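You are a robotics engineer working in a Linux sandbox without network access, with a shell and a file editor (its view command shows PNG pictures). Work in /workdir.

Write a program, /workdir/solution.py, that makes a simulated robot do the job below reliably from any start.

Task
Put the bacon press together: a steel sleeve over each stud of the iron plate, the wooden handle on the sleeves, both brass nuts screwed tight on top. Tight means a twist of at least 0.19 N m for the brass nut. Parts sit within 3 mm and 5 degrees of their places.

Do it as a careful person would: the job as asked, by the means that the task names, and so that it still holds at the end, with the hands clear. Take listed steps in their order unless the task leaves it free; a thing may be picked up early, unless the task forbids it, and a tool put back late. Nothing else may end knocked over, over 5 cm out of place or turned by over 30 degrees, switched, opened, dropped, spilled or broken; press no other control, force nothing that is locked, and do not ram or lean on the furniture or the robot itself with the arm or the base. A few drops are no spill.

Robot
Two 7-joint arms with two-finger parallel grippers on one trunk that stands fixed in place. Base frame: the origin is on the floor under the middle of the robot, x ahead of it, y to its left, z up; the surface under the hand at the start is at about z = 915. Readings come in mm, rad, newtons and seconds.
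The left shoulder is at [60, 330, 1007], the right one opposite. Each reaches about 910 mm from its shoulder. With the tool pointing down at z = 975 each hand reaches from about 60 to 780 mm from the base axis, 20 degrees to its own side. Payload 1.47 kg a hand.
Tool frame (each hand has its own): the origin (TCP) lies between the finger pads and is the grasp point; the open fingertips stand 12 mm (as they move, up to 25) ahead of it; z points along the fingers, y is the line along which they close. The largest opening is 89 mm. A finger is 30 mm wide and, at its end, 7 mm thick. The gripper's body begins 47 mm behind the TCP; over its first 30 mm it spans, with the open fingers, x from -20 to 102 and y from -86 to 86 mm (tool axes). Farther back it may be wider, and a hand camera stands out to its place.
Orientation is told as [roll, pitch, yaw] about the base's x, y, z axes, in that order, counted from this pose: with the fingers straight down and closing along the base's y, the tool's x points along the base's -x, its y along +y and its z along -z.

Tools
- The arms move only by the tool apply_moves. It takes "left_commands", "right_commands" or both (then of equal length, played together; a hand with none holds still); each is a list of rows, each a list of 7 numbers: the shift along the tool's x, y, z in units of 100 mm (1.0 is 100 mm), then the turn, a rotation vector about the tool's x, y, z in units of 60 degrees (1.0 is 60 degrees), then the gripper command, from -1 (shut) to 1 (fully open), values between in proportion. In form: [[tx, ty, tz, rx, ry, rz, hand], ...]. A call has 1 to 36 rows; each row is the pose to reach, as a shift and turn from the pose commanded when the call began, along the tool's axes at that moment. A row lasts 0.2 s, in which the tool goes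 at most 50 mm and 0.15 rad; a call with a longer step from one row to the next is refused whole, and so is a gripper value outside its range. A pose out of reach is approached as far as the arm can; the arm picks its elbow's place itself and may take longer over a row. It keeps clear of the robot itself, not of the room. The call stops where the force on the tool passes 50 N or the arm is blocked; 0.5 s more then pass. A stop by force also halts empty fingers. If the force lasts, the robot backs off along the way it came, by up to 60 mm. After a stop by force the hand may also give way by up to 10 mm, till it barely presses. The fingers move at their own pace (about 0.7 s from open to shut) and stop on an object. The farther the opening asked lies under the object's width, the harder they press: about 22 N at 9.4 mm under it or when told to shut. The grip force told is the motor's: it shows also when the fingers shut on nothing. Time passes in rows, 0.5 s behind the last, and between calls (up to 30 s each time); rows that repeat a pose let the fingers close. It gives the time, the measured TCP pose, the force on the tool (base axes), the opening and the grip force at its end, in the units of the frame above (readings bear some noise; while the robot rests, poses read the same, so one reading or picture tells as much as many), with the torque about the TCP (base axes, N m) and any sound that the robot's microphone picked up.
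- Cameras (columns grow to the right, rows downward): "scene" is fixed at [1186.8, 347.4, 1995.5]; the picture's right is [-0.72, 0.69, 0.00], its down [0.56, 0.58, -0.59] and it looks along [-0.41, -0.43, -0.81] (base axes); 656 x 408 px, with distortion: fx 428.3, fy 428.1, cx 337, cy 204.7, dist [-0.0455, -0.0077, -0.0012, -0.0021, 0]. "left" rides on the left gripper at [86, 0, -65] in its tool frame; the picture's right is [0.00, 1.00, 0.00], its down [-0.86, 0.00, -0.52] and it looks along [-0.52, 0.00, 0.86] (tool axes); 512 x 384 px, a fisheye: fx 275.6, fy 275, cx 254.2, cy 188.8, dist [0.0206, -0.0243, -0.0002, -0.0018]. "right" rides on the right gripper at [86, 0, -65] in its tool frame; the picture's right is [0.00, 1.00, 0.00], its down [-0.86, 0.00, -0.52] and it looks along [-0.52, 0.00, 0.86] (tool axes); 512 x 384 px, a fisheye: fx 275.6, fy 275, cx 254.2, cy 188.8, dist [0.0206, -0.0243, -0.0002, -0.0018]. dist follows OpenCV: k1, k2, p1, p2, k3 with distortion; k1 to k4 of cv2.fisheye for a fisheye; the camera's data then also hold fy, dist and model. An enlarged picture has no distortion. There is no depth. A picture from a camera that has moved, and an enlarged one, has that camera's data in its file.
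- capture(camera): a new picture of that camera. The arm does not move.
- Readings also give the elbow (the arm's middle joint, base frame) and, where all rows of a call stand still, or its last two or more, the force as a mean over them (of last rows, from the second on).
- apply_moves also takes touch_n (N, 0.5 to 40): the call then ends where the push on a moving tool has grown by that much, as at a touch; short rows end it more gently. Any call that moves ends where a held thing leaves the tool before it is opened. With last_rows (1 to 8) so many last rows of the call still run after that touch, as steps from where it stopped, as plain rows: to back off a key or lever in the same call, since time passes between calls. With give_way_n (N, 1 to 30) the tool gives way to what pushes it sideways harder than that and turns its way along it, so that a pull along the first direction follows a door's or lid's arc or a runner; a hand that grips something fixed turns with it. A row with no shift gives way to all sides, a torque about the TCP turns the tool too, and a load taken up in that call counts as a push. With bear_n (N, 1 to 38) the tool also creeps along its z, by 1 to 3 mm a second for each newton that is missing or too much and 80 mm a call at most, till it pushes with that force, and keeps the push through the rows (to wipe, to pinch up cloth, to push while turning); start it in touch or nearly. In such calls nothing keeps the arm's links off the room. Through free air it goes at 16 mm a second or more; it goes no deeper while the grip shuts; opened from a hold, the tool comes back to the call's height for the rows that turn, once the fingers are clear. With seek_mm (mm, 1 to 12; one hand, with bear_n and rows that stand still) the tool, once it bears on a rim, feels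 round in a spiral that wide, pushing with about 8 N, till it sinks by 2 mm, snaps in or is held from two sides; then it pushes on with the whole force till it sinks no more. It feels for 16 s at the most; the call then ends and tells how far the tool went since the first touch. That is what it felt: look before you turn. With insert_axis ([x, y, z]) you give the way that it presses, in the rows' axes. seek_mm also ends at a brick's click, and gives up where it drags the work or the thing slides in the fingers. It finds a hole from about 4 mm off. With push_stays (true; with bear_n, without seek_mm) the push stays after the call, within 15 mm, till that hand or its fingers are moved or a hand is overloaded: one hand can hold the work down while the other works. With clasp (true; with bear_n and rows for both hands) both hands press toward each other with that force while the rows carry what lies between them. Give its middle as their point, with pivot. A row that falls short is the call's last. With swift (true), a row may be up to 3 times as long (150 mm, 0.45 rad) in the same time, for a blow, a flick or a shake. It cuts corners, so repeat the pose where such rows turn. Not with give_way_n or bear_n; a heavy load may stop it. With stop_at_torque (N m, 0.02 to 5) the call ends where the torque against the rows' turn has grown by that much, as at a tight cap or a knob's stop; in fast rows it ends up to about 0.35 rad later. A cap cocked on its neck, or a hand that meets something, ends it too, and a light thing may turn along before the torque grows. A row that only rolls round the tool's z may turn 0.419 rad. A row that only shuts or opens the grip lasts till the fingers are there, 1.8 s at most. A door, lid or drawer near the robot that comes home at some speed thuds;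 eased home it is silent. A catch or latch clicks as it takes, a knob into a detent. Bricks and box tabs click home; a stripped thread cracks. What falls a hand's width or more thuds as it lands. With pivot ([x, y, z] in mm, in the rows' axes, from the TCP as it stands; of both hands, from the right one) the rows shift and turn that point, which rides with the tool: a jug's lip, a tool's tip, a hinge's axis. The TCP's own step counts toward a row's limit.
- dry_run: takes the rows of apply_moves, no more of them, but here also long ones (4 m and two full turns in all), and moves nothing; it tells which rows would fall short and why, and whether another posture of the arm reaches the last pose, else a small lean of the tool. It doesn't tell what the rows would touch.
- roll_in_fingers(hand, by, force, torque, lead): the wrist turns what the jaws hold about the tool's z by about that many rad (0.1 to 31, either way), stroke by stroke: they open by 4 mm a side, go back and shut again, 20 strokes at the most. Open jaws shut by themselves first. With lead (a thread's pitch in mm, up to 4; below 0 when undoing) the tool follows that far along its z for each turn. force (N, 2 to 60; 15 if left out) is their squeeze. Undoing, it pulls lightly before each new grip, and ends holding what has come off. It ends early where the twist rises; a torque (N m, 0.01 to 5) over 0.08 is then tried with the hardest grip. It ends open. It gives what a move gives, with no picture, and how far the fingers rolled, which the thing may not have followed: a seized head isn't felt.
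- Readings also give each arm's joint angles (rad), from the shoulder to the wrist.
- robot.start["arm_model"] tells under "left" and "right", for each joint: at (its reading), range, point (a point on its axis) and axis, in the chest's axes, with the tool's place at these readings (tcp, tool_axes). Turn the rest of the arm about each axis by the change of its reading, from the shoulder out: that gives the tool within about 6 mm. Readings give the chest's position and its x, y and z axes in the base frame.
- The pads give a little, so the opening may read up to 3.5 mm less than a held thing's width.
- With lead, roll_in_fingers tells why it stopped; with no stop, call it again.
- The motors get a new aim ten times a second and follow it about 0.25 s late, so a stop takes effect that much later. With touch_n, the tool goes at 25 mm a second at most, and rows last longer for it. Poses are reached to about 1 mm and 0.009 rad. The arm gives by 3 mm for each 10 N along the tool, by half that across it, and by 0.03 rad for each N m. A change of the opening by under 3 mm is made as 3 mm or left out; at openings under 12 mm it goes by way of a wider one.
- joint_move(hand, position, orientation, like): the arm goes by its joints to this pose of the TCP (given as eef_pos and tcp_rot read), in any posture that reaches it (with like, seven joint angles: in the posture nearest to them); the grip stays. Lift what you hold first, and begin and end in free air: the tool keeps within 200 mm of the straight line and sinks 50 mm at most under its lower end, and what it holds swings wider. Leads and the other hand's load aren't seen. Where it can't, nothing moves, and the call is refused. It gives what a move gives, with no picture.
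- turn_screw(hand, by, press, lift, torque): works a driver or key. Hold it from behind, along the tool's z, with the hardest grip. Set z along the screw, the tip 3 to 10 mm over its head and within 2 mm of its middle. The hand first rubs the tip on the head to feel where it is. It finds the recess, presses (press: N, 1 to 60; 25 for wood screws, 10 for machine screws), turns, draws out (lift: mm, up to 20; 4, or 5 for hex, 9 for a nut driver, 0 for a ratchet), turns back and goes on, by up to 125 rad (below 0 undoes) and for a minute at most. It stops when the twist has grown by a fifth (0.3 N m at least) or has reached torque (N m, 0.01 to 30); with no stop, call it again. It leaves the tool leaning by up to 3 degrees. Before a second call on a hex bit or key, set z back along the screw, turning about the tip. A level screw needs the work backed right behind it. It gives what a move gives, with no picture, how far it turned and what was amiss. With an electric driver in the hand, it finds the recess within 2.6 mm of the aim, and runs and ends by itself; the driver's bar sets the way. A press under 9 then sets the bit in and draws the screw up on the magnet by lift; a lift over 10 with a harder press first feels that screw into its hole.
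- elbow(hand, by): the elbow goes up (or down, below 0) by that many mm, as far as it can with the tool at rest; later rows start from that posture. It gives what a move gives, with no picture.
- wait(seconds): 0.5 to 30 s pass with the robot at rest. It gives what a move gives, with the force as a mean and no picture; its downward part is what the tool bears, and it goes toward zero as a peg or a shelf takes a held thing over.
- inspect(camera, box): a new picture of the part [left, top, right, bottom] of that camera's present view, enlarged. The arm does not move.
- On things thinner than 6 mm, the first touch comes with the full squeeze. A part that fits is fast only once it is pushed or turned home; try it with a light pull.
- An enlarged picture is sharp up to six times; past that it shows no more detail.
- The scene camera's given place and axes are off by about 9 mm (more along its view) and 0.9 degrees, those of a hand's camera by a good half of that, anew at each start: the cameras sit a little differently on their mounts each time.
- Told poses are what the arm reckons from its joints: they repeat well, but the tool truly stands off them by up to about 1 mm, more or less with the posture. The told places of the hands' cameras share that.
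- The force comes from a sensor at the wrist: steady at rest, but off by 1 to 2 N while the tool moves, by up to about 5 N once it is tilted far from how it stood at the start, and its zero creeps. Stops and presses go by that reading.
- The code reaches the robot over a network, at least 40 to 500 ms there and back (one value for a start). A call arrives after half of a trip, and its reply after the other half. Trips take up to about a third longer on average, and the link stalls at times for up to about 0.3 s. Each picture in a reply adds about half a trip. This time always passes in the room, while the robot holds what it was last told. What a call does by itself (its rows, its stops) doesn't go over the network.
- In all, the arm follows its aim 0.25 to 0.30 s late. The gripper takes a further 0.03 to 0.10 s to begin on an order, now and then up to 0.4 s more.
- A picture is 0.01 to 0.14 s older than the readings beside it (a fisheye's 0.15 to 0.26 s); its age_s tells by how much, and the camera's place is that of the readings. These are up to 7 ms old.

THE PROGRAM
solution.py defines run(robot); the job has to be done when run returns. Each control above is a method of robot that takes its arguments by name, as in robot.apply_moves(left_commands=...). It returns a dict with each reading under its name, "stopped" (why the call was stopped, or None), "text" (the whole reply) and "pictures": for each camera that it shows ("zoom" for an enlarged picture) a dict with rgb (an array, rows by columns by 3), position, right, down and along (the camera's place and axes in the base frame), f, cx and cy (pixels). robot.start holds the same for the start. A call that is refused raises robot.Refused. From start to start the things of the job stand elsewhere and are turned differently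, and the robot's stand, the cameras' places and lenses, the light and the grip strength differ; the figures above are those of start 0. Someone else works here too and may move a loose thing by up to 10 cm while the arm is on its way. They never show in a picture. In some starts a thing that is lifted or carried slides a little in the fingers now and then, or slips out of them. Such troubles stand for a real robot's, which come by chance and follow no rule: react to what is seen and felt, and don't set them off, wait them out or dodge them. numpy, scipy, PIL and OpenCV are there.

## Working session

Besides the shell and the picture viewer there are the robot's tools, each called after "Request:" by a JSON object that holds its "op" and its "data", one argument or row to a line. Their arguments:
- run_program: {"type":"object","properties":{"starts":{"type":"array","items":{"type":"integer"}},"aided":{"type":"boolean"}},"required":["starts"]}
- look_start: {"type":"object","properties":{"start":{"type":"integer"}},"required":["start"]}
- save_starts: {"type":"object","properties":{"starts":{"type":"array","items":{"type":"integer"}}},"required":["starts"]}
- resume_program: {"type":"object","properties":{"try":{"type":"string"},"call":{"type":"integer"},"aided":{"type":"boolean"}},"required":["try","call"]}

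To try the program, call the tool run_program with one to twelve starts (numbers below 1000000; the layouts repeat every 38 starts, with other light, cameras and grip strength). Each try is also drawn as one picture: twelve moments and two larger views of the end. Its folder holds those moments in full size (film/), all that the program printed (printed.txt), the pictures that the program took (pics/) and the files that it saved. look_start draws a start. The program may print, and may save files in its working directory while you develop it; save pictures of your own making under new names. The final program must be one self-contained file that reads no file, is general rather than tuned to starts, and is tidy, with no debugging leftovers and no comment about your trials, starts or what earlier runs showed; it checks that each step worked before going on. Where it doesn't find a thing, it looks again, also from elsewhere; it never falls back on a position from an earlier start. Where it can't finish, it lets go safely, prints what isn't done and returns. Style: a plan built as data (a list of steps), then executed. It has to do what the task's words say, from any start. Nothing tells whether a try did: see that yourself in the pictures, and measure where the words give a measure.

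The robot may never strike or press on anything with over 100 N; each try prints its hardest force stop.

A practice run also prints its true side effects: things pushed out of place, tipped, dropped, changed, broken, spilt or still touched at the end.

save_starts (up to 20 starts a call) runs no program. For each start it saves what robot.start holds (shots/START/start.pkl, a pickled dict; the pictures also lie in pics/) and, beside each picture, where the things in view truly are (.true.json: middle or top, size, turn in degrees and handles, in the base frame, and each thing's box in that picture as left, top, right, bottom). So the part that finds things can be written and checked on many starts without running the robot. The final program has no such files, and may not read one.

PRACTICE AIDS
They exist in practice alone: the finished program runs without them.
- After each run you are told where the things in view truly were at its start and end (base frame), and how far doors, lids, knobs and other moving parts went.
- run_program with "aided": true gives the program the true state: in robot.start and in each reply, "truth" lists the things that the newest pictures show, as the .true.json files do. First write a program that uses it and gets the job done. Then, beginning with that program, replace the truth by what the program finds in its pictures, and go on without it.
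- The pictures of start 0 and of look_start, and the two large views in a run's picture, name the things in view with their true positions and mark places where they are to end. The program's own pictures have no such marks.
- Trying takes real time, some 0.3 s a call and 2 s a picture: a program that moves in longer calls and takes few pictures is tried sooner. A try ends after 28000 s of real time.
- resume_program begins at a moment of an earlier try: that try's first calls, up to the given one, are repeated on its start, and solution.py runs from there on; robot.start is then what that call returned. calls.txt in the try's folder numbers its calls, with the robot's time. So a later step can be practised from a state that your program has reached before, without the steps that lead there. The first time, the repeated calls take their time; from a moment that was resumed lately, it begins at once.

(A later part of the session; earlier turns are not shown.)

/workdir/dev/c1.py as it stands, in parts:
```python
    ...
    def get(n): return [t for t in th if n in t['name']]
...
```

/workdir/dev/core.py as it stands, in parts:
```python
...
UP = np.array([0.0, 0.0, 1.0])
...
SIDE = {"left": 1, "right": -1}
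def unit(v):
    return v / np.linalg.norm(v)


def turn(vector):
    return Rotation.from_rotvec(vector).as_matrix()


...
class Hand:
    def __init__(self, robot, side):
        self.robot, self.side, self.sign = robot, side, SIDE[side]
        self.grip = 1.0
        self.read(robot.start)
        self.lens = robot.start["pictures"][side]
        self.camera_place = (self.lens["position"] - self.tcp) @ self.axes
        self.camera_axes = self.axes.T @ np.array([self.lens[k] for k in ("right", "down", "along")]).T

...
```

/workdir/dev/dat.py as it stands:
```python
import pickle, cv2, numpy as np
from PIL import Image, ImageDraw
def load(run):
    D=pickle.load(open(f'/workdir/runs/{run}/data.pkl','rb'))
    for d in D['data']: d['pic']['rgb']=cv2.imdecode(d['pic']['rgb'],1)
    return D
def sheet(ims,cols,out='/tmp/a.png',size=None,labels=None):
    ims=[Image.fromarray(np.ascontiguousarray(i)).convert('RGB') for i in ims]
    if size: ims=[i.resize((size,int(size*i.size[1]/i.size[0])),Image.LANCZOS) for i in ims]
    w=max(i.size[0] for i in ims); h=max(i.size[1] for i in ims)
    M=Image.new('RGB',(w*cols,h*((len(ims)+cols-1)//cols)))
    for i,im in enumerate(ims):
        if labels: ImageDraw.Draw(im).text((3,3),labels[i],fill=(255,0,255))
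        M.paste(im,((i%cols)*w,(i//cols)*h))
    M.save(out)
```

View /tmp/a.png

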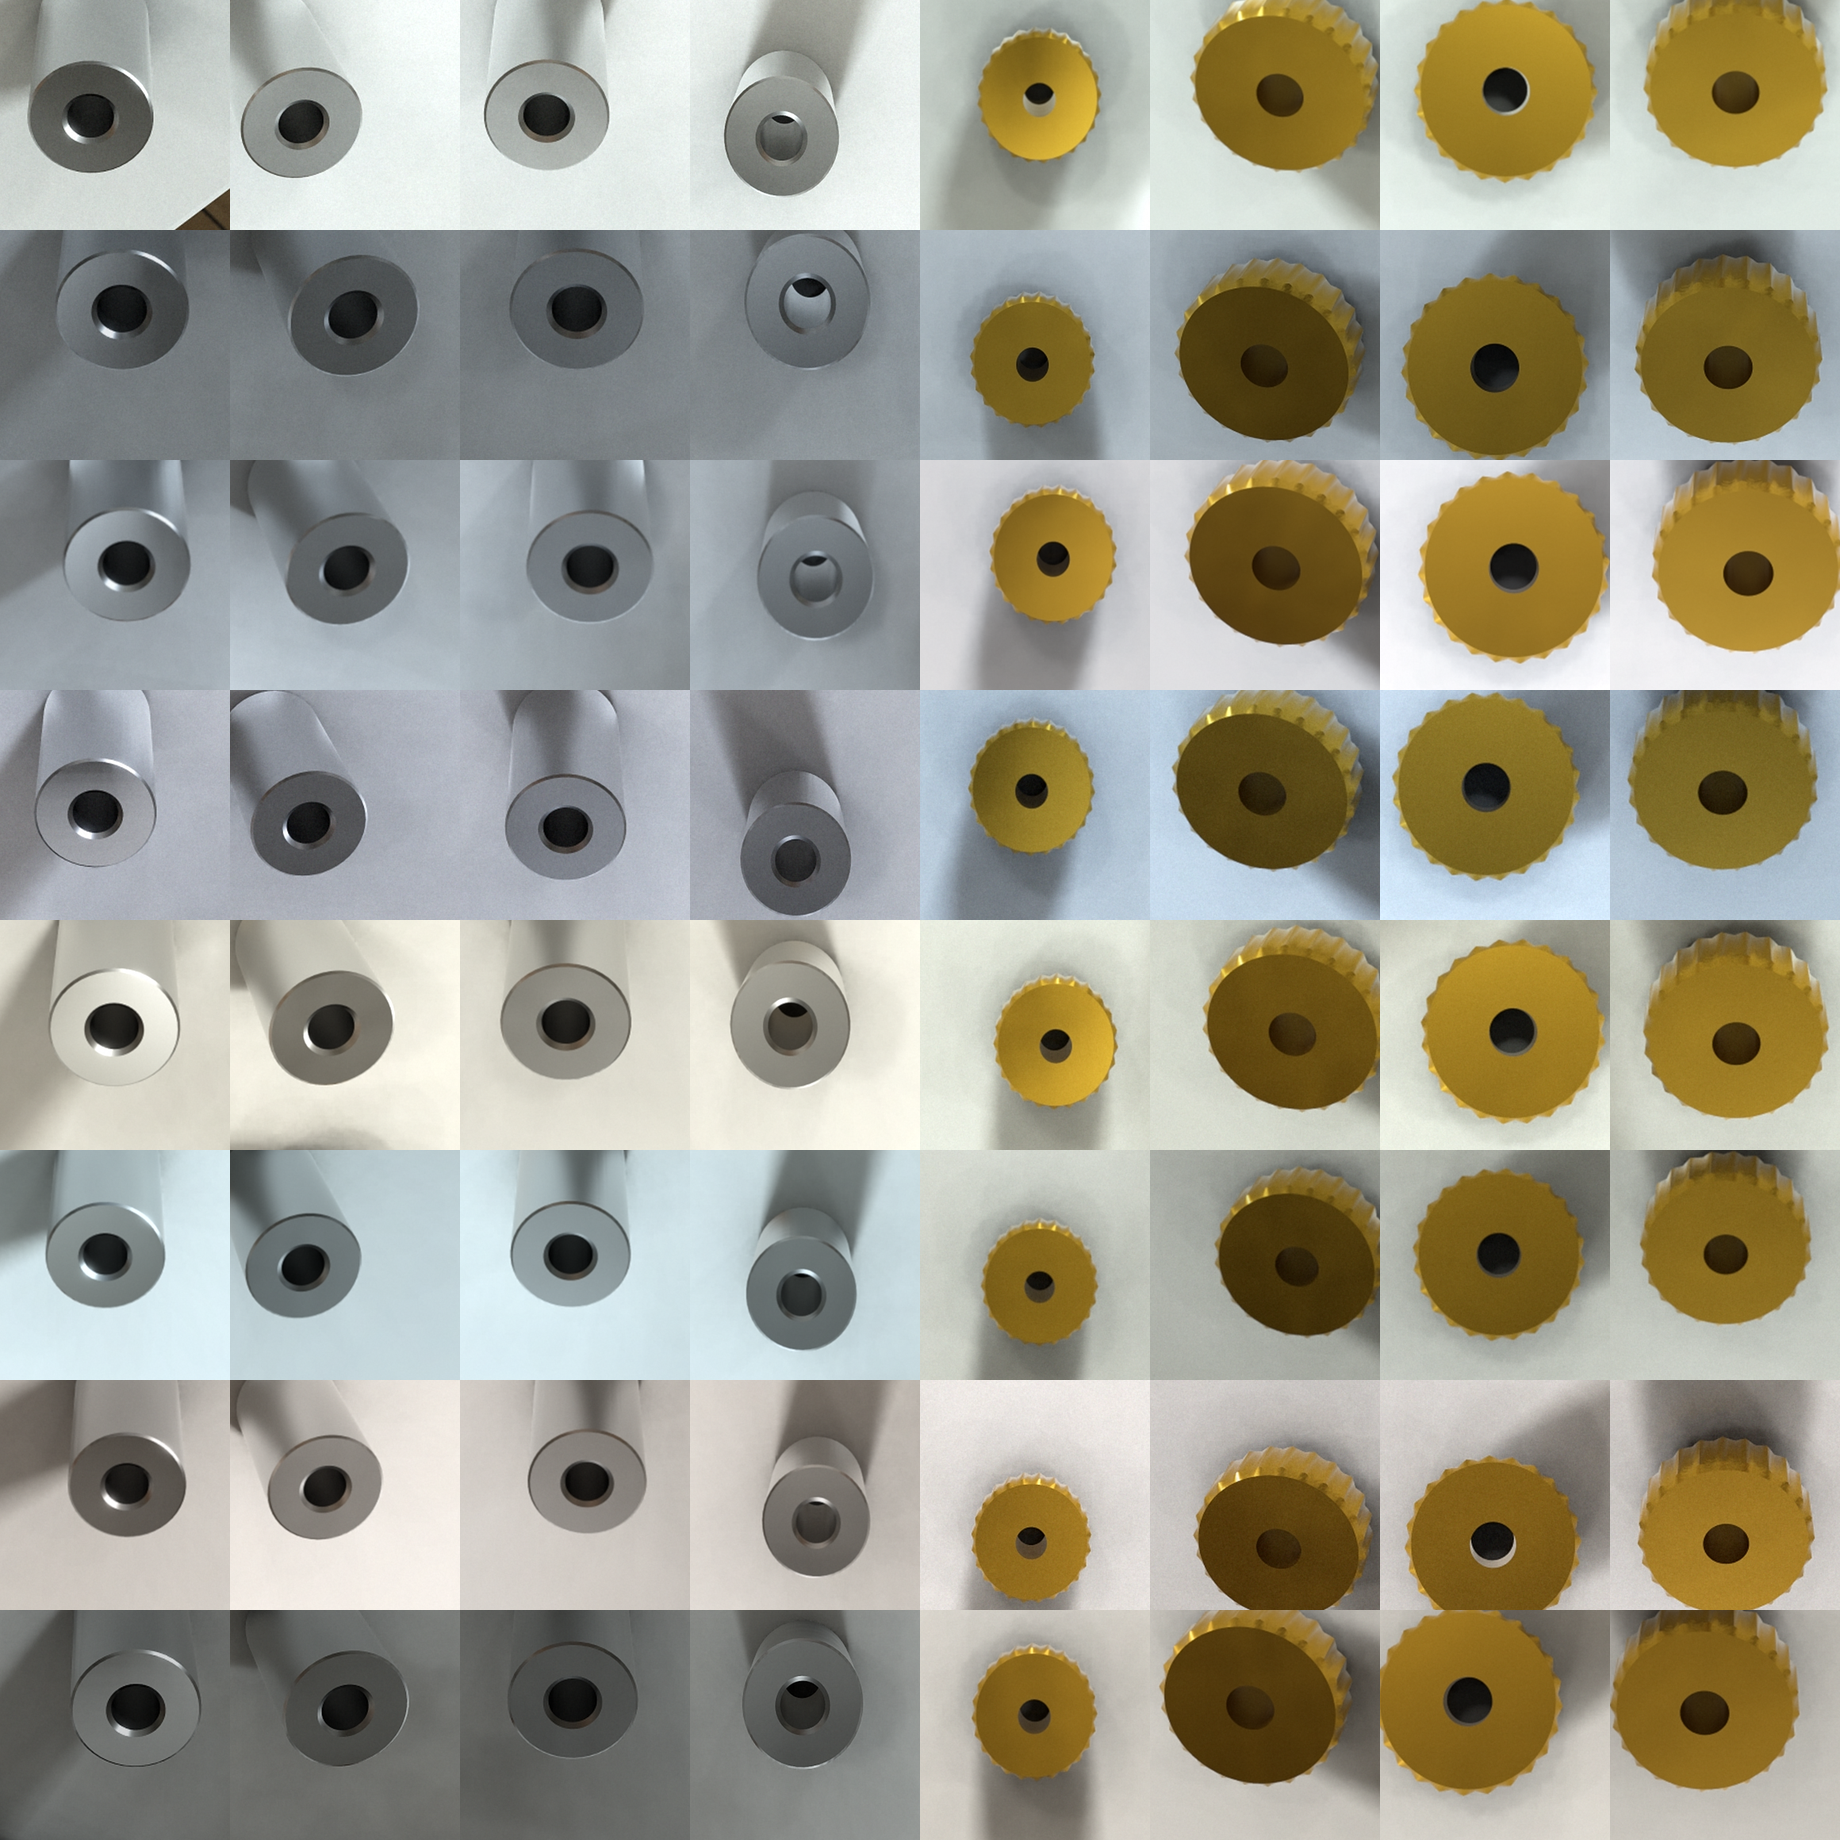

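View /tmp/b.png

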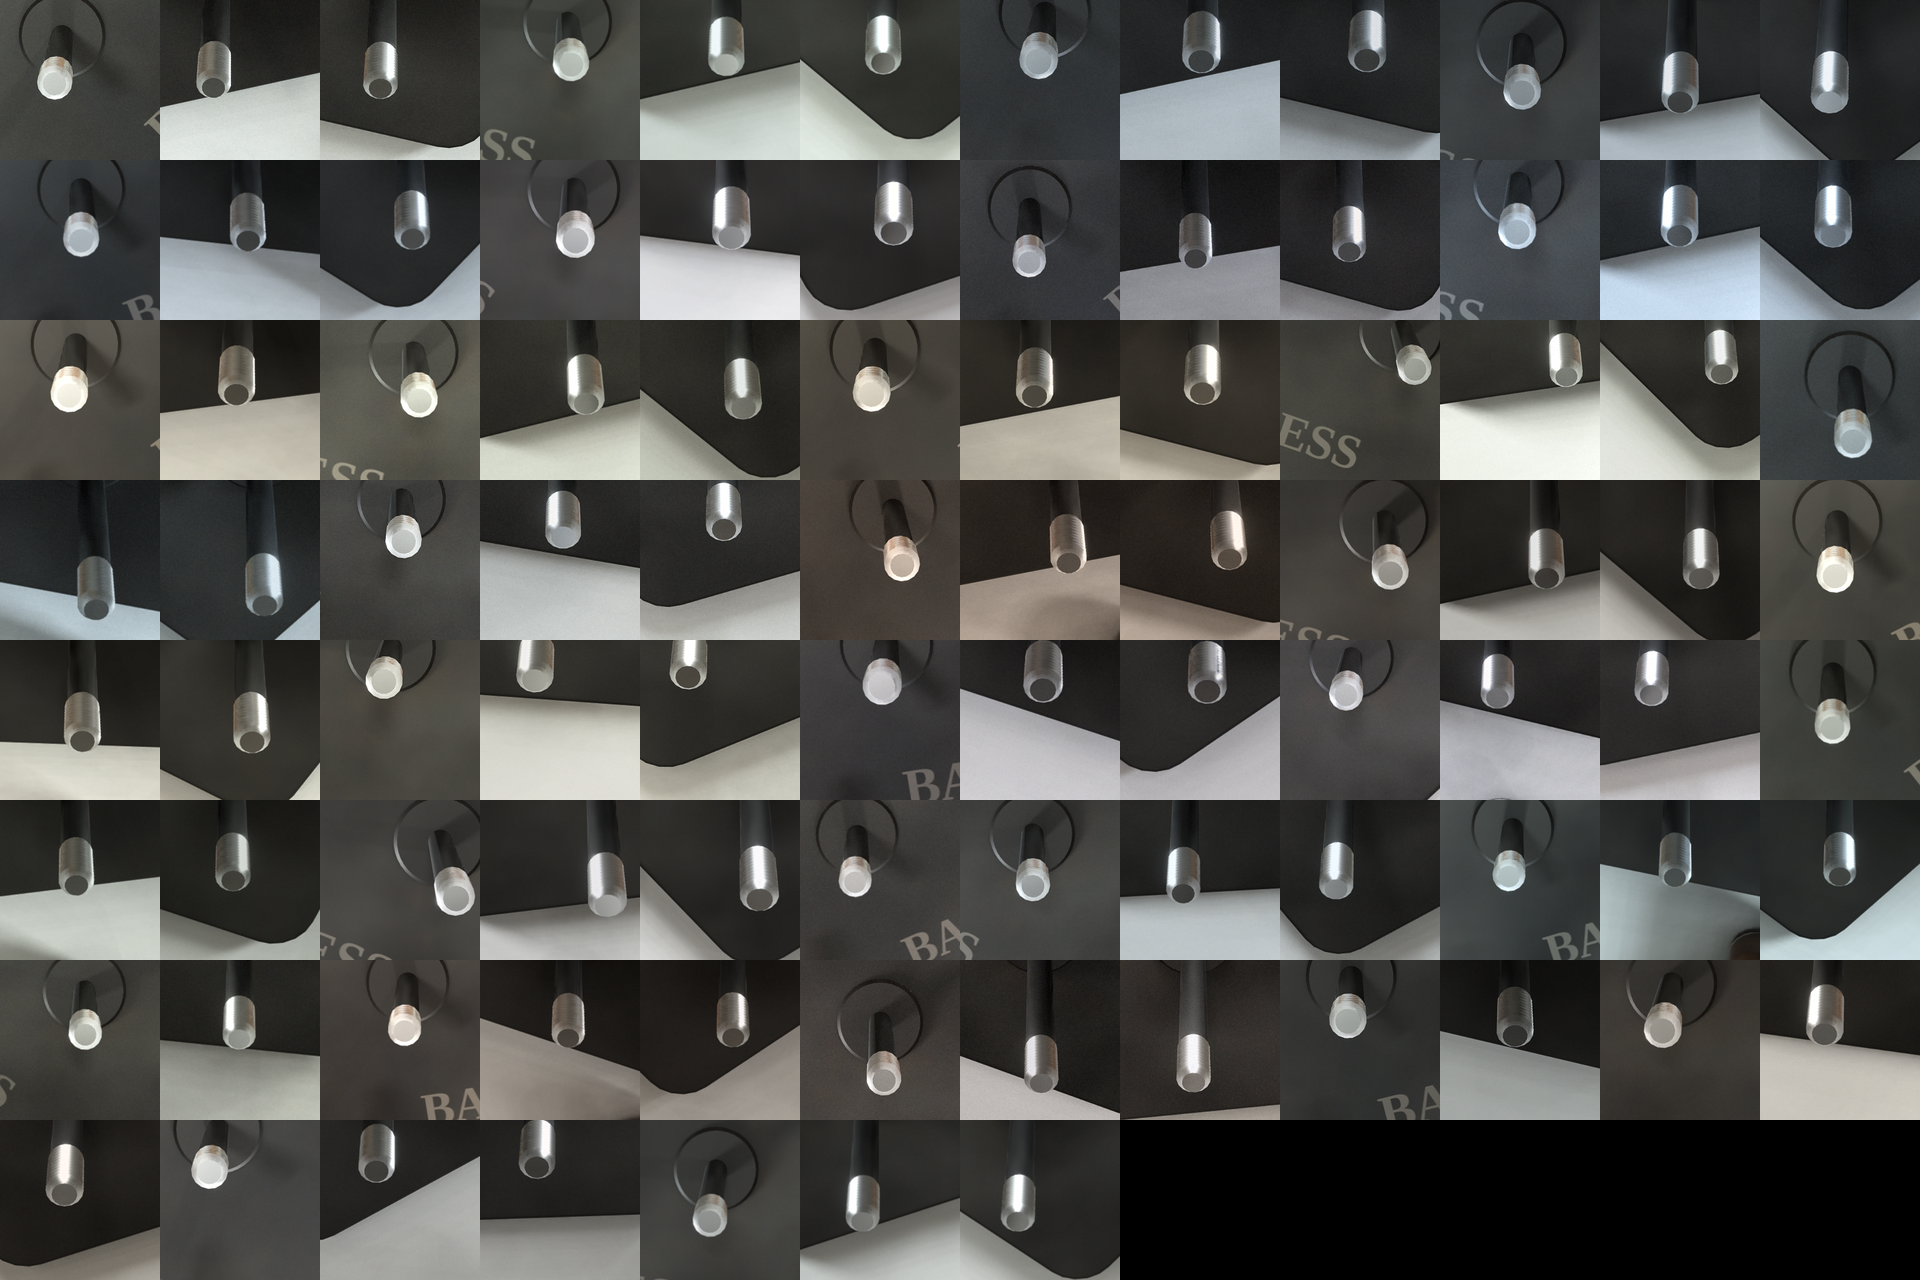

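```bash
cd /workdir/dev && cat > see.py <<'E'
from core import *
from scipy.optimize import minimize
#---
def ring(radius, centre=(0.0, 0.0, 0.0), count=40, start=0.0, sweep=2 * np.pi):
    """Points and tangents of an arc about the z axis."""
    angle = start + sweep * (np.arange(count) + 0.5) / count
    out = np.c_[np.cos(angle), np.sin(angle), 0 * angle]
    return np.c_[centre + radius * out, np.cross(UP, out)]


def line(first, last, count):
    return np.c_[np.linspace(first, last, count), np.tile(unit(np.subtract(last, first)), (count, 1))]


def flanks(radius, top, bottom, eye, count):
    """The two straight borders of a cylinder about the z axis, as seen from the eye."""
    side = radius * unit(np.cross(UP, eye) + 1e-9)
    return np.vstack([line(s + UP * top, s + UP * bottom, count) for s in (side, -side)])


def slab(length, width, corner, z=0.0, count=10):
    """Border of a rectangle with round corners."""
    x, y = length / 2 - corner, width / 2 - corner
    parts = [ring(corner, (a * x, b * y, z), 4, i * np.pi / 2, np.pi / 2)
             for i, (a, b) in enumerate([(1, 1), (-1, 1), (-1, -1), (1, -1)])]
    for s in (1, -1):
        parts.append(line([-x, s * width / 2, z], [x, s * width / 2, z], 2 * count))
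        parts.append(line([s * length / 2, -y, z], [s * length / 2, y, z], int(2 * count * y / x) + 2))
    return np.vstack(parts)


def facing(eye):
    return np.arctan2(eye[1], eye[0]) - np.pi / 2


def sleeve_outline(eye):
    return np.vstack([ring(8.5), ring(4.0, count=24), ring(3.35, (0, 0, -0.65), 24), flanks(9.0, -2, -34, eye, 8)])


def nut_outline(eye):
    return np.vstack([ring(11.7), ring(3.25, count=30)])


def stud_outline(eye):
    return np.vstack([ring(1.95, count=24), flanks(3.0, -1.5, -8, eye, 8),
                      ring(3.0, (0, 0, -1.05), 12, facing(eye) + np.pi, np.pi),
                      ring(3.0, (0, 0, -8.5), 12, facing(eye), np.pi)])


class View:
    """A picture together with the corrected place of its camera."""

    def __init__(self, picture, fix=np.zeros(6)):
        self.lens, self.rgb, self.slopes = picture, picture["rgb"], {}
        self.correct(fix)

    def correct(self, fix):
        told = np.array([self.lens[k] for k in ("right", "down", "along")]).T
        self.place, self.axes = self.lens["position"] + told @ fix[:3], told @ turn(fix[3:])
        return self

    def project(self, points):
        lens = self.lens
        local = (points - self.place) @ self.axes
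        flat, depth = local[..., :2], local[..., 2:]
        if lens.get("model") == "fisheye":
            off = np.linalg.norm(flat, axis=-1, keepdims=True) + 1e-9
            angle = np.minimum(np.arctan2(off, depth), 1.35)
            flat = flat / off * angle * np.polyval(np.r_[lens["dist"][::-1], 1.0], angle ** 2)
        else:
            flat = flat / np.maximum(depth, 1.0)
        return flat * [lens["f"], lens.get("fy", lens["f"])] + [lens["cx"], lens["cy"]]

    def edges(self, blur):
        """Structure tensor of the picture at a blur in pixels, and the level of its grain."""
        if blur not in self.slopes:
            image = cv2.GaussianBlur(np.log(self.rgb.astype(np.float32) + 20.0), (0, 0), blur)
            gx, gy = cv2.Sobel(image, -1, 1, 0), cv2.Sobel(image, -1, 0, 1)
            tensor = np.dstack([(gx * gx).sum(2), (gx * gy).sum(2), (gy * gy).sum(2)])
            grain = np.sqrt(np.median(tensor[..., 0] + tensor[..., 2]))
            self.slopes[blur] = tensor, 1.5 * grain + 0.03 / blur
        return self.slopes[blur]

    def agreement(self, points, tangents, blur):
        """How well the picture's edges run along the given lines (0: not at all)."""
        tensor, grain = self.edges(blur)
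        pixels = self.project(points)
        way = self.project(points + 0.05 * tangents) - pixels
        x, y = np.moveaxis(way / (np.linalg.norm(way, axis=-1, keepdims=True) + 1e-9), -1, 0)
        xx, xy, yy = np.moveaxis(sample(tensor, pixels), -1, 0)
        along = np.maximum(xx * x * x + 2 * xy * x * y + yy * y * y, 0.0)
        across = np.maximum(xx + yy - along, 0.0)
        return np.log((np.sqrt(across) + grain) / (np.sqrt(along) + grain)).mean(-1)

    def fit(self, outline, centre, axes, freedoms, coarse=0.5):
        """Pose near the given one at which an outline best lies on the picture's edges.

        freedoms: pairs of a twist that moves the outline by about 1 mm, and how far to search along it.
        """
        shape = outline((self.place - centre) @ axes)
        points, tangents = shape[:, :3] @ axes.T, shape[:, 3:] @ axes.T
        twists, spans = np.array([f[0] for f in freedoms]), np.array([f[1] for f in freedoms])
        scale = self.lens["f"] / np.linalg.norm(self.place - centre)

        def score(amounts, blur):
            moves = np.atleast_2d(amounts) @ twists
            back = turn(-moves[:, 3:])
            return self.agreement(centre + moves[:, None, :3] + points @ back, tangents @ back, blur)

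        blurs = sorted({round(max(scale * mm, 1.0), 1) for mm in (coarse * 0.8, coarse * 0.35, 0.1)}, reverse=True)
        step = max(coarse, 1.0 / scale)
        grid = np.stack(np.meshgrid(*[step * np.arange(-(s // step), s // step + 1) for s in spans]), -1)
        grid = grid.reshape(-1, len(spans))
        scores = np.concatenate([score(part, blurs[0]) for part in np.array_split(grid, len(grid) // 2000 + 1)])
        best = grid[np.argmax(scores)]
        for blur in blurs:
            simplex = best + np.vstack([0 * best, np.eye(len(best)) * blur / scale])
            found = minimize(lambda a: -score(a, blur)[0] + np.maximum(np.abs(a) - spans - step, 0).sum(), best,
                             method="Nelder-Mead", options=dict(initial_simplex=simplex, xatol=0.01, fatol=1e-3))
            best = found.x
        move = best @ twists
        return centre + move[:3], turn(move[3:]) @ axes, -found.fun


def sample(image, pixels):
    pixels = pixels.astype(np.float32)
    return cv2.remap(image, pixels[..., 0], pixels[..., 1], cv2.INTER_LINEAR)


def shift(direction, span):
    return np.r_[direction, 0, 0, 0], span


def spin(axis, radius, degrees):
    return np.r_[0, 0, 0, axis / radius], np.radians(degrees) * radius


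def level(span):
    return [shift([1, 0, 0], span), shift([0, 1, 0], span)]
E
cat > t1.py <<'E'
from see import *
from dat import *
import glob,os,time,pickle
def draw(v,outline,c,R,col=(255,0,0)):
    s=outline((v.place-c)@R); im=v.rgb.copy()
    for u in v.project(c+s[:,:3]@R.T): cv2.circle(im,tuple(int(round(a*16)) for a in u),20,col,-1,cv2.LINE_AA,4)
    return im
def bundle(views,pix,top,sel=None,zs=0.7):
    def res(p):
        r=[(v.correct(p[:6]).project(p[6:])-u)*np.linalg.norm(v.place-p[6:])/v.lens['f']/0.2 for v,u in zip(views,pix)]
        return np.r_[np.ravel(r),p[:3]/4,p[3:6]/0.007,(p[8]-top[2])/zs]
    s=least_squares(res,np.r_[np.zeros(6),top],x_scale=[1,1,1,.01,.01,.01,1,1,1])
    return s.x,s.fun[:-7].reshape(-1,2)*0.2
if __name__=='__main__':
  out={}; ims=[]
  for run in sorted(glob.glob('/workdir/runs/01[56]*')):
    run=os.path.basename(run); D=load(run)
    for side in SIDE:
        ds=[d for d in D['data'] if d['tag'].startswith('cal') and d['side']==side]
        o=sleeve_outline if side=='left' else nut_outline
        views=[View(d['pic']) for d in ds]; pix=[]; sc=[]; t=time.time()
        for v,d in zip(views,ds):
            ray=unit(d['extra']-v.place)
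            c,R,s=v.fit(o,d['extra'],np.eye(3),level(14)+[shift(ray*10,0.5)])
            pix.append(v.project(c)); sc.append(s)
            if len(ims)<64: ims.append(draw(v,o,c,R)[110:440,90:420])
        x,r=bundle(views,pix,ds[0]['extra'])
        out[run,side]=(x,pix)
        print(run,side,x[:3].round(1),np.degrees(x[3:6]).round(2),'pt',(x[6:]-ds[0]['extra']).round(1),'rms %.2f max %.2f'%(r.std(),abs(r).max()),'score %.2f'%min(sc),'%.1fs'%(time.time()-t))
  pickle.dump(out,open('/tmp/cal.pkl','wb'))
  sheet(ims,8,'/tmp/a.png',size=230)
E
python t1.py
```

```text
015_start0 left [ 4.2 -1.6 -3.7] [-0.1  -0.48 -0.22] pt [ 0.1 -2.3  0.3] rms 0.21 max 0.66 score 1.60 2.1s
015_start0 right [-1.5  1.7  2. ] [-0.12  0.44 -0.29] pt [-0.2  0.4 -0.4] rms 0.21 max 0.54 score 1.73 1.2s
015_start2 left [1.8 1.8 8.5] [ 0.21 -0.05 -0.23] pt [-1.4  1.9  0.3] rms 0.14 max 0.37 score 1.38 1.6s
015_start2 right [ 1.8 -2.1  6. ] [ 0.34 -0.22 -0.12] pt [ 0.3 -0.1  0. ] rms 0.08 max 0.19 score 1.98 1.3s
015_start4 left [-2.3 -1.7 -0.6] [-0.03 -0.16  0.08] pt [-1.1 -1.5 -0.3] rms 0.12 max 0.24 score 1.42 1.6s
015_start4 right [-1.7  0.4 10. ] [ 0.23 -0.12  0.01] pt [-0.6  0.6  0.3] rms 0.09 max 0.17 score 2.00 1.2s
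015_start5 left [ 0.8 -4.2 -9.6] [-0.26  0.4  -0.17] pt [-1.1 -1.6  0.5] rms 0.11 max 0.21 score 1.53 1.8s
015_start5 right [ 0.8 -0.8  6.7] [ 0.02  0.41 -0.14] pt [-1.1  1.3 -0.1] rms 0.12 max 0.27 score 1.85 1.2s
016_start1 left [ 3.1 -0.4  3.4] [ 0.16 -0.32  0.21] pt [-1.   1.2  0.2] rms 0.18 max 0.48 score 1.70 1.5s
016_start1 right [-3.9  0.8  3.7] [0.74 0.2  0.32] pt [0.7 1.1 0.5] rms 0.20 max 0.37 score 1.86 1.2s
016_start11 left [1.3 2.  6.1] [ 0.13 -0.49 -0.26] pt [ 2.5 -0.2 -0. ] rms 0.16 max 0.32 score 1.42 1.4s
016_start11 right [ -7.1   3.2 -10.9] [-0.24 -0.25 -0.14] pt [-0.6  0.4  0.3] rms 0.12 max 0.24 score 1.54 1.2s
016_start12 left [-2.5 -9.9  6.2] [-0.39  0.64  0.58] pt [-1.2  2.1  0.4] rms 0.28 max 0.81 score 1.25 1.5s
016_start12 right [-1.7  4.1  1.2] [ 0.51  0.06 -0.1 ] pt [-0.4 -0.1 -1.1] rms 0.35 max 0.69 score 1.73 1.2s
016_start15 left [-5.6 -2.3 -0.3] [-0.07  0.34 -0.34] pt [-1.7 -0.9 -0.4] rms 0.14 max 0.25 score 1.42 1.5s
016_start15 right [-2.5 -3.1  2.3] [ 0.11 -0.29  0.4 ] pt [0.9 0.1 0. ] rms 0.09 max 0.27 score 1.66 1.2s
016_start17 left [ 2.  -1.4  5.4] [ 0.38 -0.73 -0.15] pt [ 2.5  0.3 -0.2] rms 0.27 max 0.65 score 1.60 1.9s
016_start17 right [4.4 6.5 5. ] [ 0.15 -0.16  0.51] pt [ 0.2 -0.3  0.4] rms 0.14 max 0.32 score 1.97 1.5s
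016_start18 left [ 2.1  3.3 10.6] [-0.07 -0.3   0.4 ] pt [-1.3  2.2  0.1] rms 0.18 max 0.46 score 1.38 2.2s
016_start18 right [ 3.5  4.8 -7.6] [ 0.11 -0.06  0.07] pt [ 1.3 -0.9 -0.1] rms 0.09 max 0.22 score 1.73 1.2s
016_start21 left [-0.3 -3.  -1.2] [-0.21  0.07 -0.06] pt [-0.1 -2.4 -0.5] rms 0.24 max 0.59 score 1.78 1.7s
016_start21 right [-7. -4. 10.] [-0.3  -0.02  0.42] pt [0.5 1.  0.4] rms 0.24 max 0.52 score 1.84 1.5s
016_start24 left [  2.3   1.3 -17.1] [ 0.19  0.4  -0.02] pt [ 1.  -0.9 -0.2] rms 0.14 max 0.29 score 1.54 1.8s
016_start24 right [ 1.2 -3.1 -7.7] [-0.11  0.72 -0.1 ] pt [-0.6  0.5  0.3] rms 0.12 max 0.26 score 2.05 1.4s
016_start6 left [  1.   -2.5 -11.2] [-0.14  0.42  0.  ] pt [-1.7  0.3 -0.6] rms 0.13 max 0.31 score 1.87 1.5s
016_start6 right [  1.    1.4 -11.5] [-0.08 -0.16  0.19] pt [1.3 0.3 0.1] rms 0.05 max 0.09 score 1.86 1.7s
016_start7 left [  0.4  -3.1 -13.2] [-0.66 -0.16  0.16] pt [-1.6  0.8 -0.5] rms 0.11 max 0.24 score 1.55 1.5s
016_start7 right [-1.4 -6.9 -5.2] [ 0.2   0.23 -0.18] pt [-0.  -1.4 -0. ] rms 0.15 max 0.44 score 1.84 1.1s
016_start8 left [-1.8  0.5  5.4] [-0.75 -0.23  0.24] pt [2.  0.3 0.1] rms 0.18 max 0.37 score 1.49 1.5s
016_start8 right [2.3 0.8 5.8] [ 0.32  0.34 -0.57] pt [0.1 1.4 0.5] rms 0.20 max 0.39 score 2.02 1.1s
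016_start9 left [3.3 1.2 2. ] [-0.47  0.41  0.26] pt [-2.4  0.2 -0.3] rms 0.21 max 0.47 score 1.69 1.5s
016_start9 right [ 3.5 -3.2 -6.8] [-0.01 -0.07  0.15] pt [ 0.6  0.  -0.5] rms 0.19 max 0.44 score 1.58 1.3s
```

View /tmp/a.png

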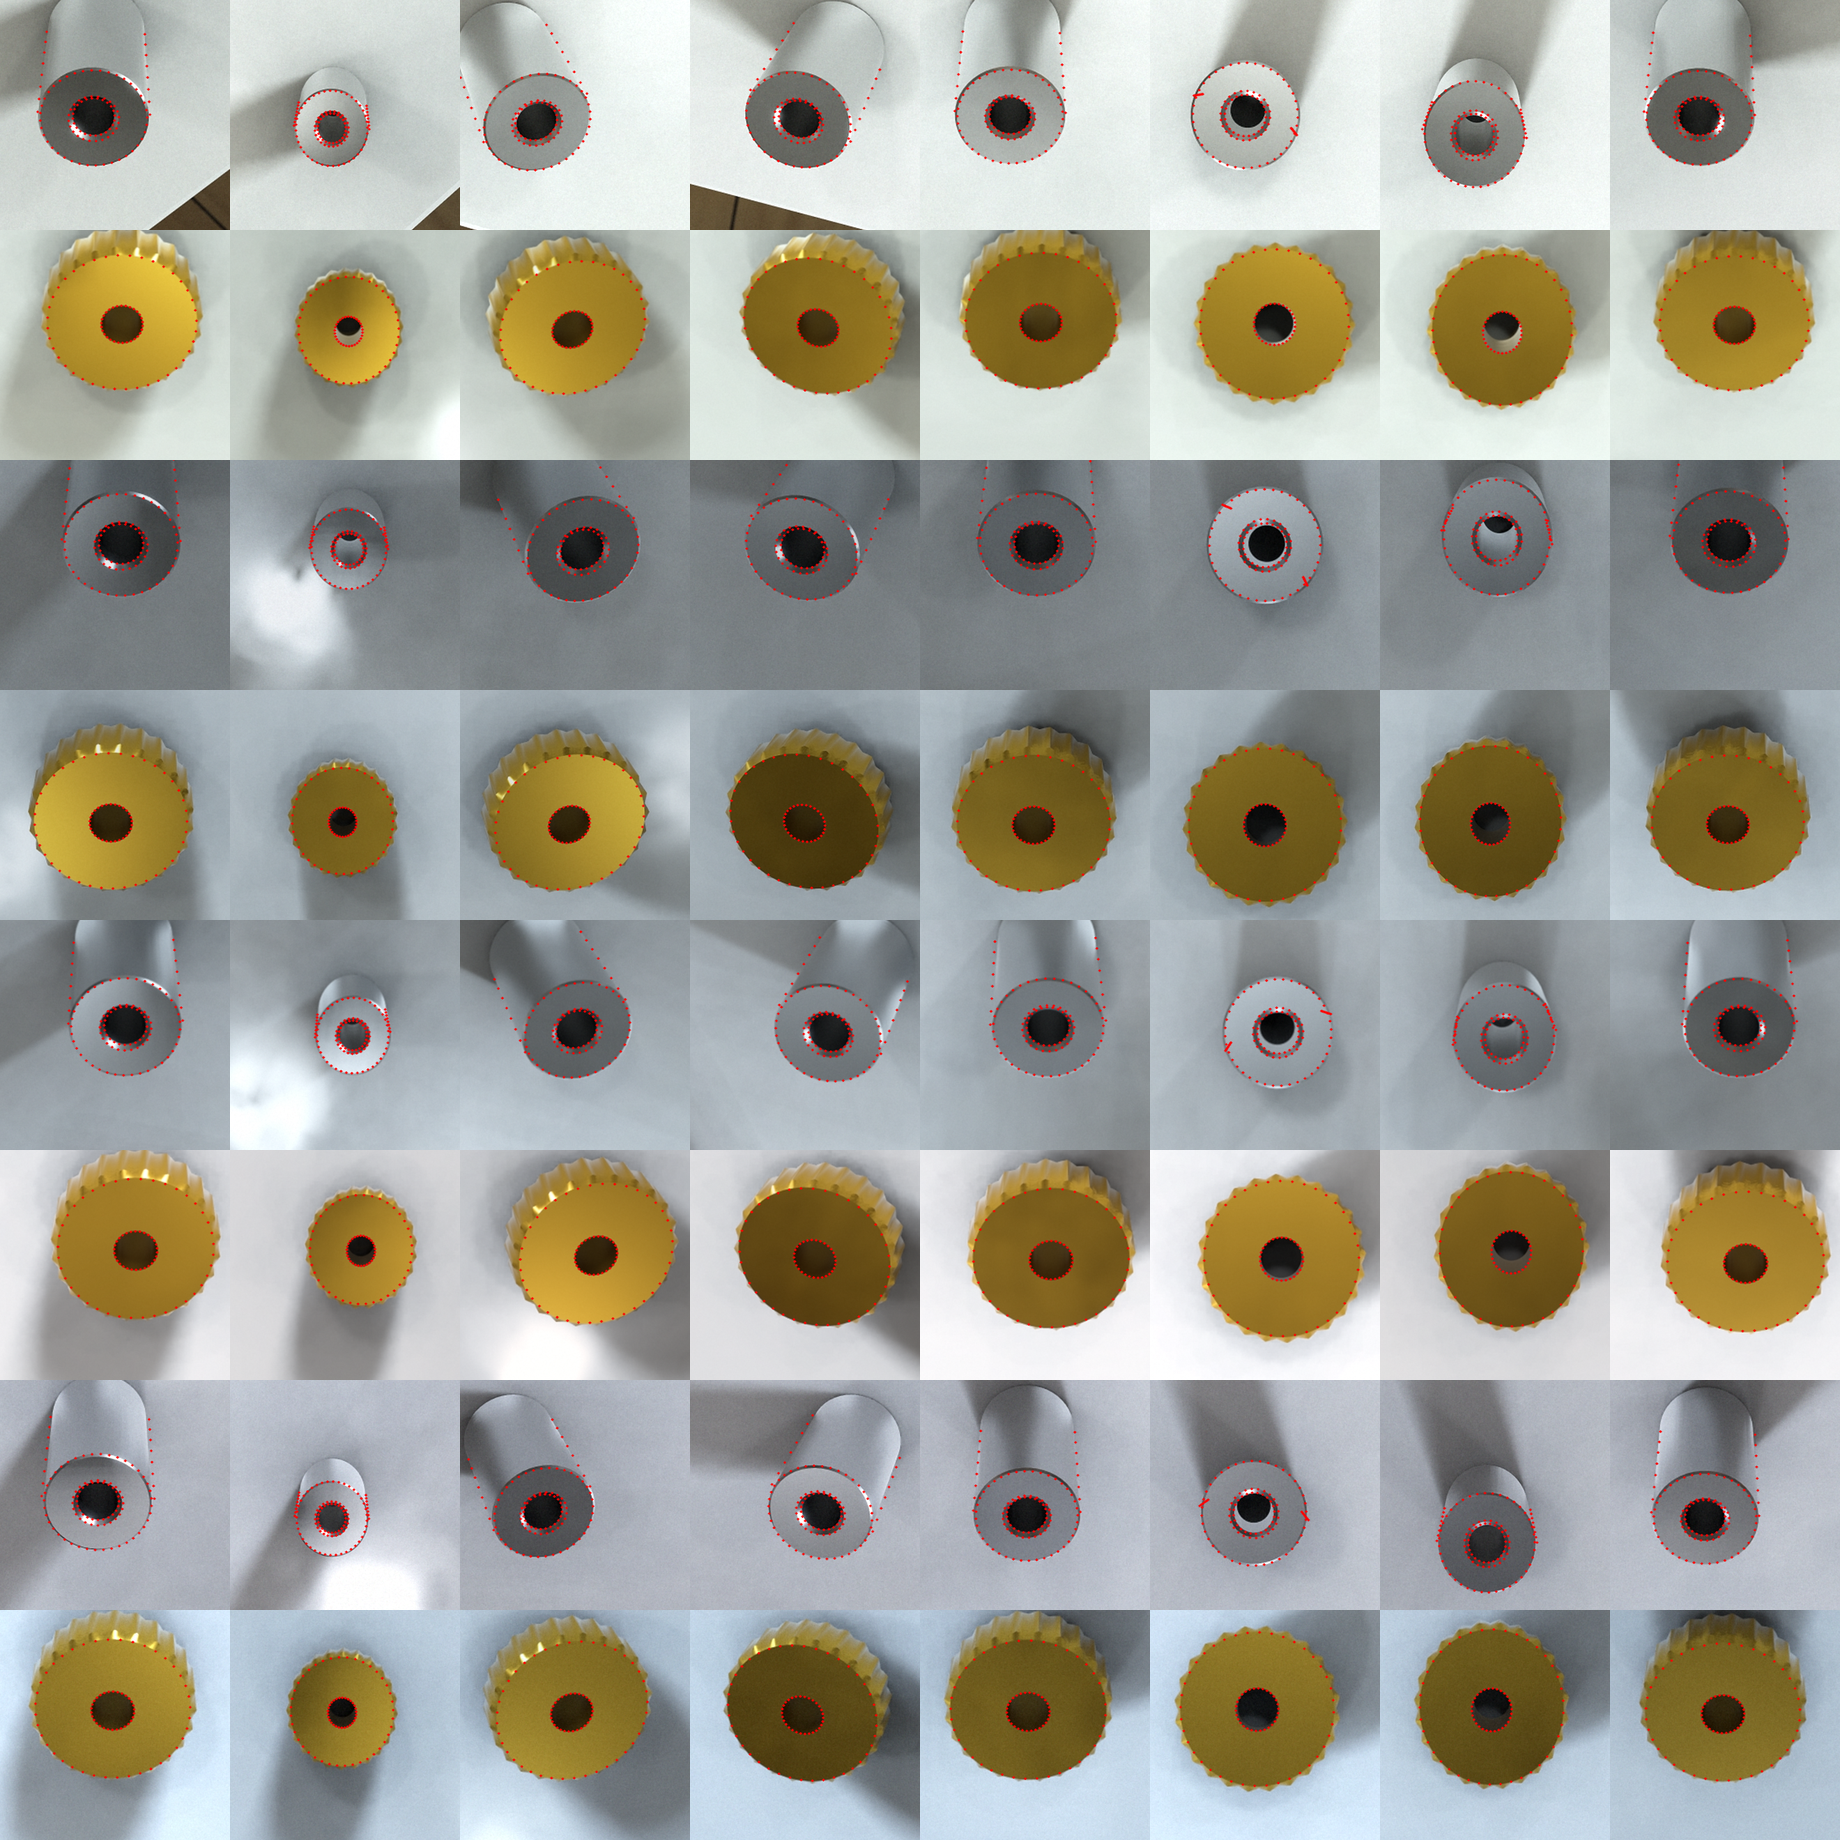

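```bash
cd /workdir/dev && cat > t2.py <<'E'
from t1 import *
cal=pickle.load(open('/tmp/cal.pkl','rb')); ims=[]; lab=[]
for run in sorted(glob.glob('/workdir/runs/01[56]*')):
    run=os.path.basename(run); D=load(run); S={}
    for side in SIDE:
        fix=cal[run,side][0][:6]; txt=''; cs=[]; vs=[]
        for d in D['data']:
            if d['tag']=='stud' and d['side']==side:
                v=View(d['pic'],fix); c,R,s=v.fit(stud_outline,d['extra'],np.eye(3),level(6),0.3)
                txt+=f" {(c-d['extra'])[:2].round(2)} s{s:.1f}"; cs.append(c); vs.append(v)
                u=v.project(c).astype(int); ims.append(draw(v,stud_outline,c,R)[max(u[1]-130,0):u[1]+60,u[0]-60:u[0]+60])
        if len(cs)>1:
            r=least_squares(lambda p:np.ravel([v.project(p)-v.project(c) for v,c in zip(vs,cs)])/14,cs[0]); txt+=' tri z %.2f rms %.2f'%(r.x[2],r.fun.std())
        if cs: S[side]=np.mean(cs,0)
        print(run,side,txt)
    if len(S)==2: print('      spacing %.2f'%np.linalg.norm(S['left']-S['right']))
sheet(ims,16,'/tmp/a.png')
E
python t2.py
```

```text
015_start0 left  [ 0.33 -1.04] s1.4 [-0.18 -0.53] s1.7 [ 0.01 -0.06] s1.6 tri z 991.97 rms 0.27
015_start0 right  [-0.56 -0.25] s1.8 [-0.76 -0.06] s1.7 [-0.53 -0.03] s1.7 tri z 991.99 rms 0.09
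      spacing 87.41
015_start2 left  [-1.41  2.43] s1.4 [-1.52  2.76] s1.9 [-1.23  2.47] s1.6 tri z 992.46 rms 0.08
015_start2 right  [ 1.68 -1.18] s1.7 [ 1.39 -1.25] s1.7 [ 1.32 -1.62] s1.3 tri z 991.86 rms 0.12
      spacing 91.95
015_start4 left  [-0.59  0.29] s1.6 [-0.83 -0.38] s1.8 [-1.12 -0.63] s1.7 tri z 991.11 rms 0.19
015_start4 right  [-0.58  0.57] s1.9 [-0.97  0.34] s1.7 [-0.48  0.24] s1.8 tri z 992.34 rms 0.13
      spacing 87.36
015_start5 left  [-0.75 -0.64] s1.5 [-0.88 -0.58] s1.5 [-0.61 -0.78] s1.4 tri z 992.24 rms 0.06
015_start5 right  [-0.61  0.73] s1.6 [-0.89  0.46] s1.8 [-0.84  0.2 ] s1.2 tri z 992.10 rms 0.13
      spacing 86.87
016_start1 left  [-2.06  1.65] s1.7 [-1.92  1.7 ] s2.0 tri z 992.20 rms 0.04
016_start1 right  [ 0.61 -0.01] s1.6 [ 1.28 -1.11] s1.5 [ 1.93 -0.55] s1.3 tri z 993.96 rms 0.14
      spacing 90.66
016_start11 left  [1.77 0.54] s1.6 [2.04 0.43] s2.0 [1.9  0.34] s1.8 tri z 992.06 rms 0.09
016_start11 right  [-1.07 -0.79] s1.7 [-1.27 -1.  ] s1.6 [-0.83 -1.04] s1.7 tri z 992.49 rms 0.07
      spacing 89.22
016_start12 left  [-0.02  2.36] s1.5 [-0.17  2.32] s1.4 [-1.08  2.26] s1.4 tri z 991.05 rms 0.16
016_start12 right  [-0.68 -0.83] s1.7 [-0.8  -0.65] s1.4 [-1.09 -1.02] s1.6 tri z 991.36 rms 0.06
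      spacing 91.17
016_start15 left  [-1.7   0.26] s1.6 [-1.4 -0.5] s1.6 [-1.77 -0.57] s1.5 tri z 991.45 rms 0.22
016_start15 right  [ 0.89 -0.45] s1.9 [ 0.41 -0.49] s1.8 [ 0.34 -1.01] s1.6 tri z 991.59 rms 0.17
      spacing 88.63
016_start17 left  [1.78 0.52] s1.7 [0.86 1.32] s1.7 [1.44 2.47] s1.8 tri z 992.18 rms 0.55
016_start17 right  [-0.83 -1.29] s2.0 [-0.8  -0.99] s1.6 [-0.83 -1.18] s1.9 tri z 991.76 rms 0.06
      spacing 90.62
016_start18 left  [-0.25  1.8 ] s1.4 [-0.63  2.38] s1.9 [-0.57  2.56] s1.8 tri z 992.13 rms 0.25
016_start18 right  [ 0.44 -1.9 ] s1.5 [ 0.63 -1.83] s1.6 [ 0.36 -1.92] s1.5 tri z 991.78 rms 0.06
      spacing 91.62
016_start21 left  [-1.3  -1.15] s1.7 [-1.77 -2.03] s1.8 [-2.12 -1.88] s1.7 tri z 990.74 rms 0.15
016_start21 right  [0.16 0.01] s1.9 [-0.14 -0.36] s1.3 [ 0.32 -1.25] s1.8 tri z 992.13 rms 0.32
      spacing 87.17
016_start24 left  [ 0.34 -0.28] s1.5
016_start24 right  [-0.48 -0.54] s1.8 [-1.81 -1.23] s1.6 [-0.77 -1.45] s1.4 tri z 992.78 rms 0.32
      spacing 89.01
016_start6 left  [-2.04  1.95] s1.6 [-2.47  1.45] s1.7 [-2.83  1.27] s1.8 tri z 990.97 rms 0.13
016_start6 right  [ 0.72 -1.7 ] s1.6 [ 0.91 -1.44] s1.5 tri z 991.68 rms 0.07
      spacing 91.01
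016_start7 left  [-0.46  2.16] s1.7 [-0.58  1.92] s1.7 [-1.12  2.14] s1.8 tri z 991.19 rms 0.05
016_start7 right  [ 0.85 -1.92] s1.6 [ 0.51 -2.07] s1.3 [ 0.39 -1.65] s1.4 tri z 991.75 rms 0.14
      spacing 91.03
016_start8 left  [2.82 1.11] s1.7 [2.45 0.71] s1.9 tri z 991.07 rms 0.09
016_start8 right  [-0.87  1.  ] s1.7 [-0.65 -0.37] s1.7 [ 0.09 -0.59] s1.5 tri z 993.90 rms 0.26
      spacing 89.57
016_start9 left  [-2.04  0.51] s1.5 [-2.2  -0.01] s2.1 [-2.64 -0.07] s1.8 tri z 991.20 rms 0.15
016_start9 right  [ 1.29 -0.42] s1.7 [ 1.07 -0.41] s1.5 [ 0.76 -0.61] s1.5 tri z 991.55 rms 0.08
      spacing 89.72
```

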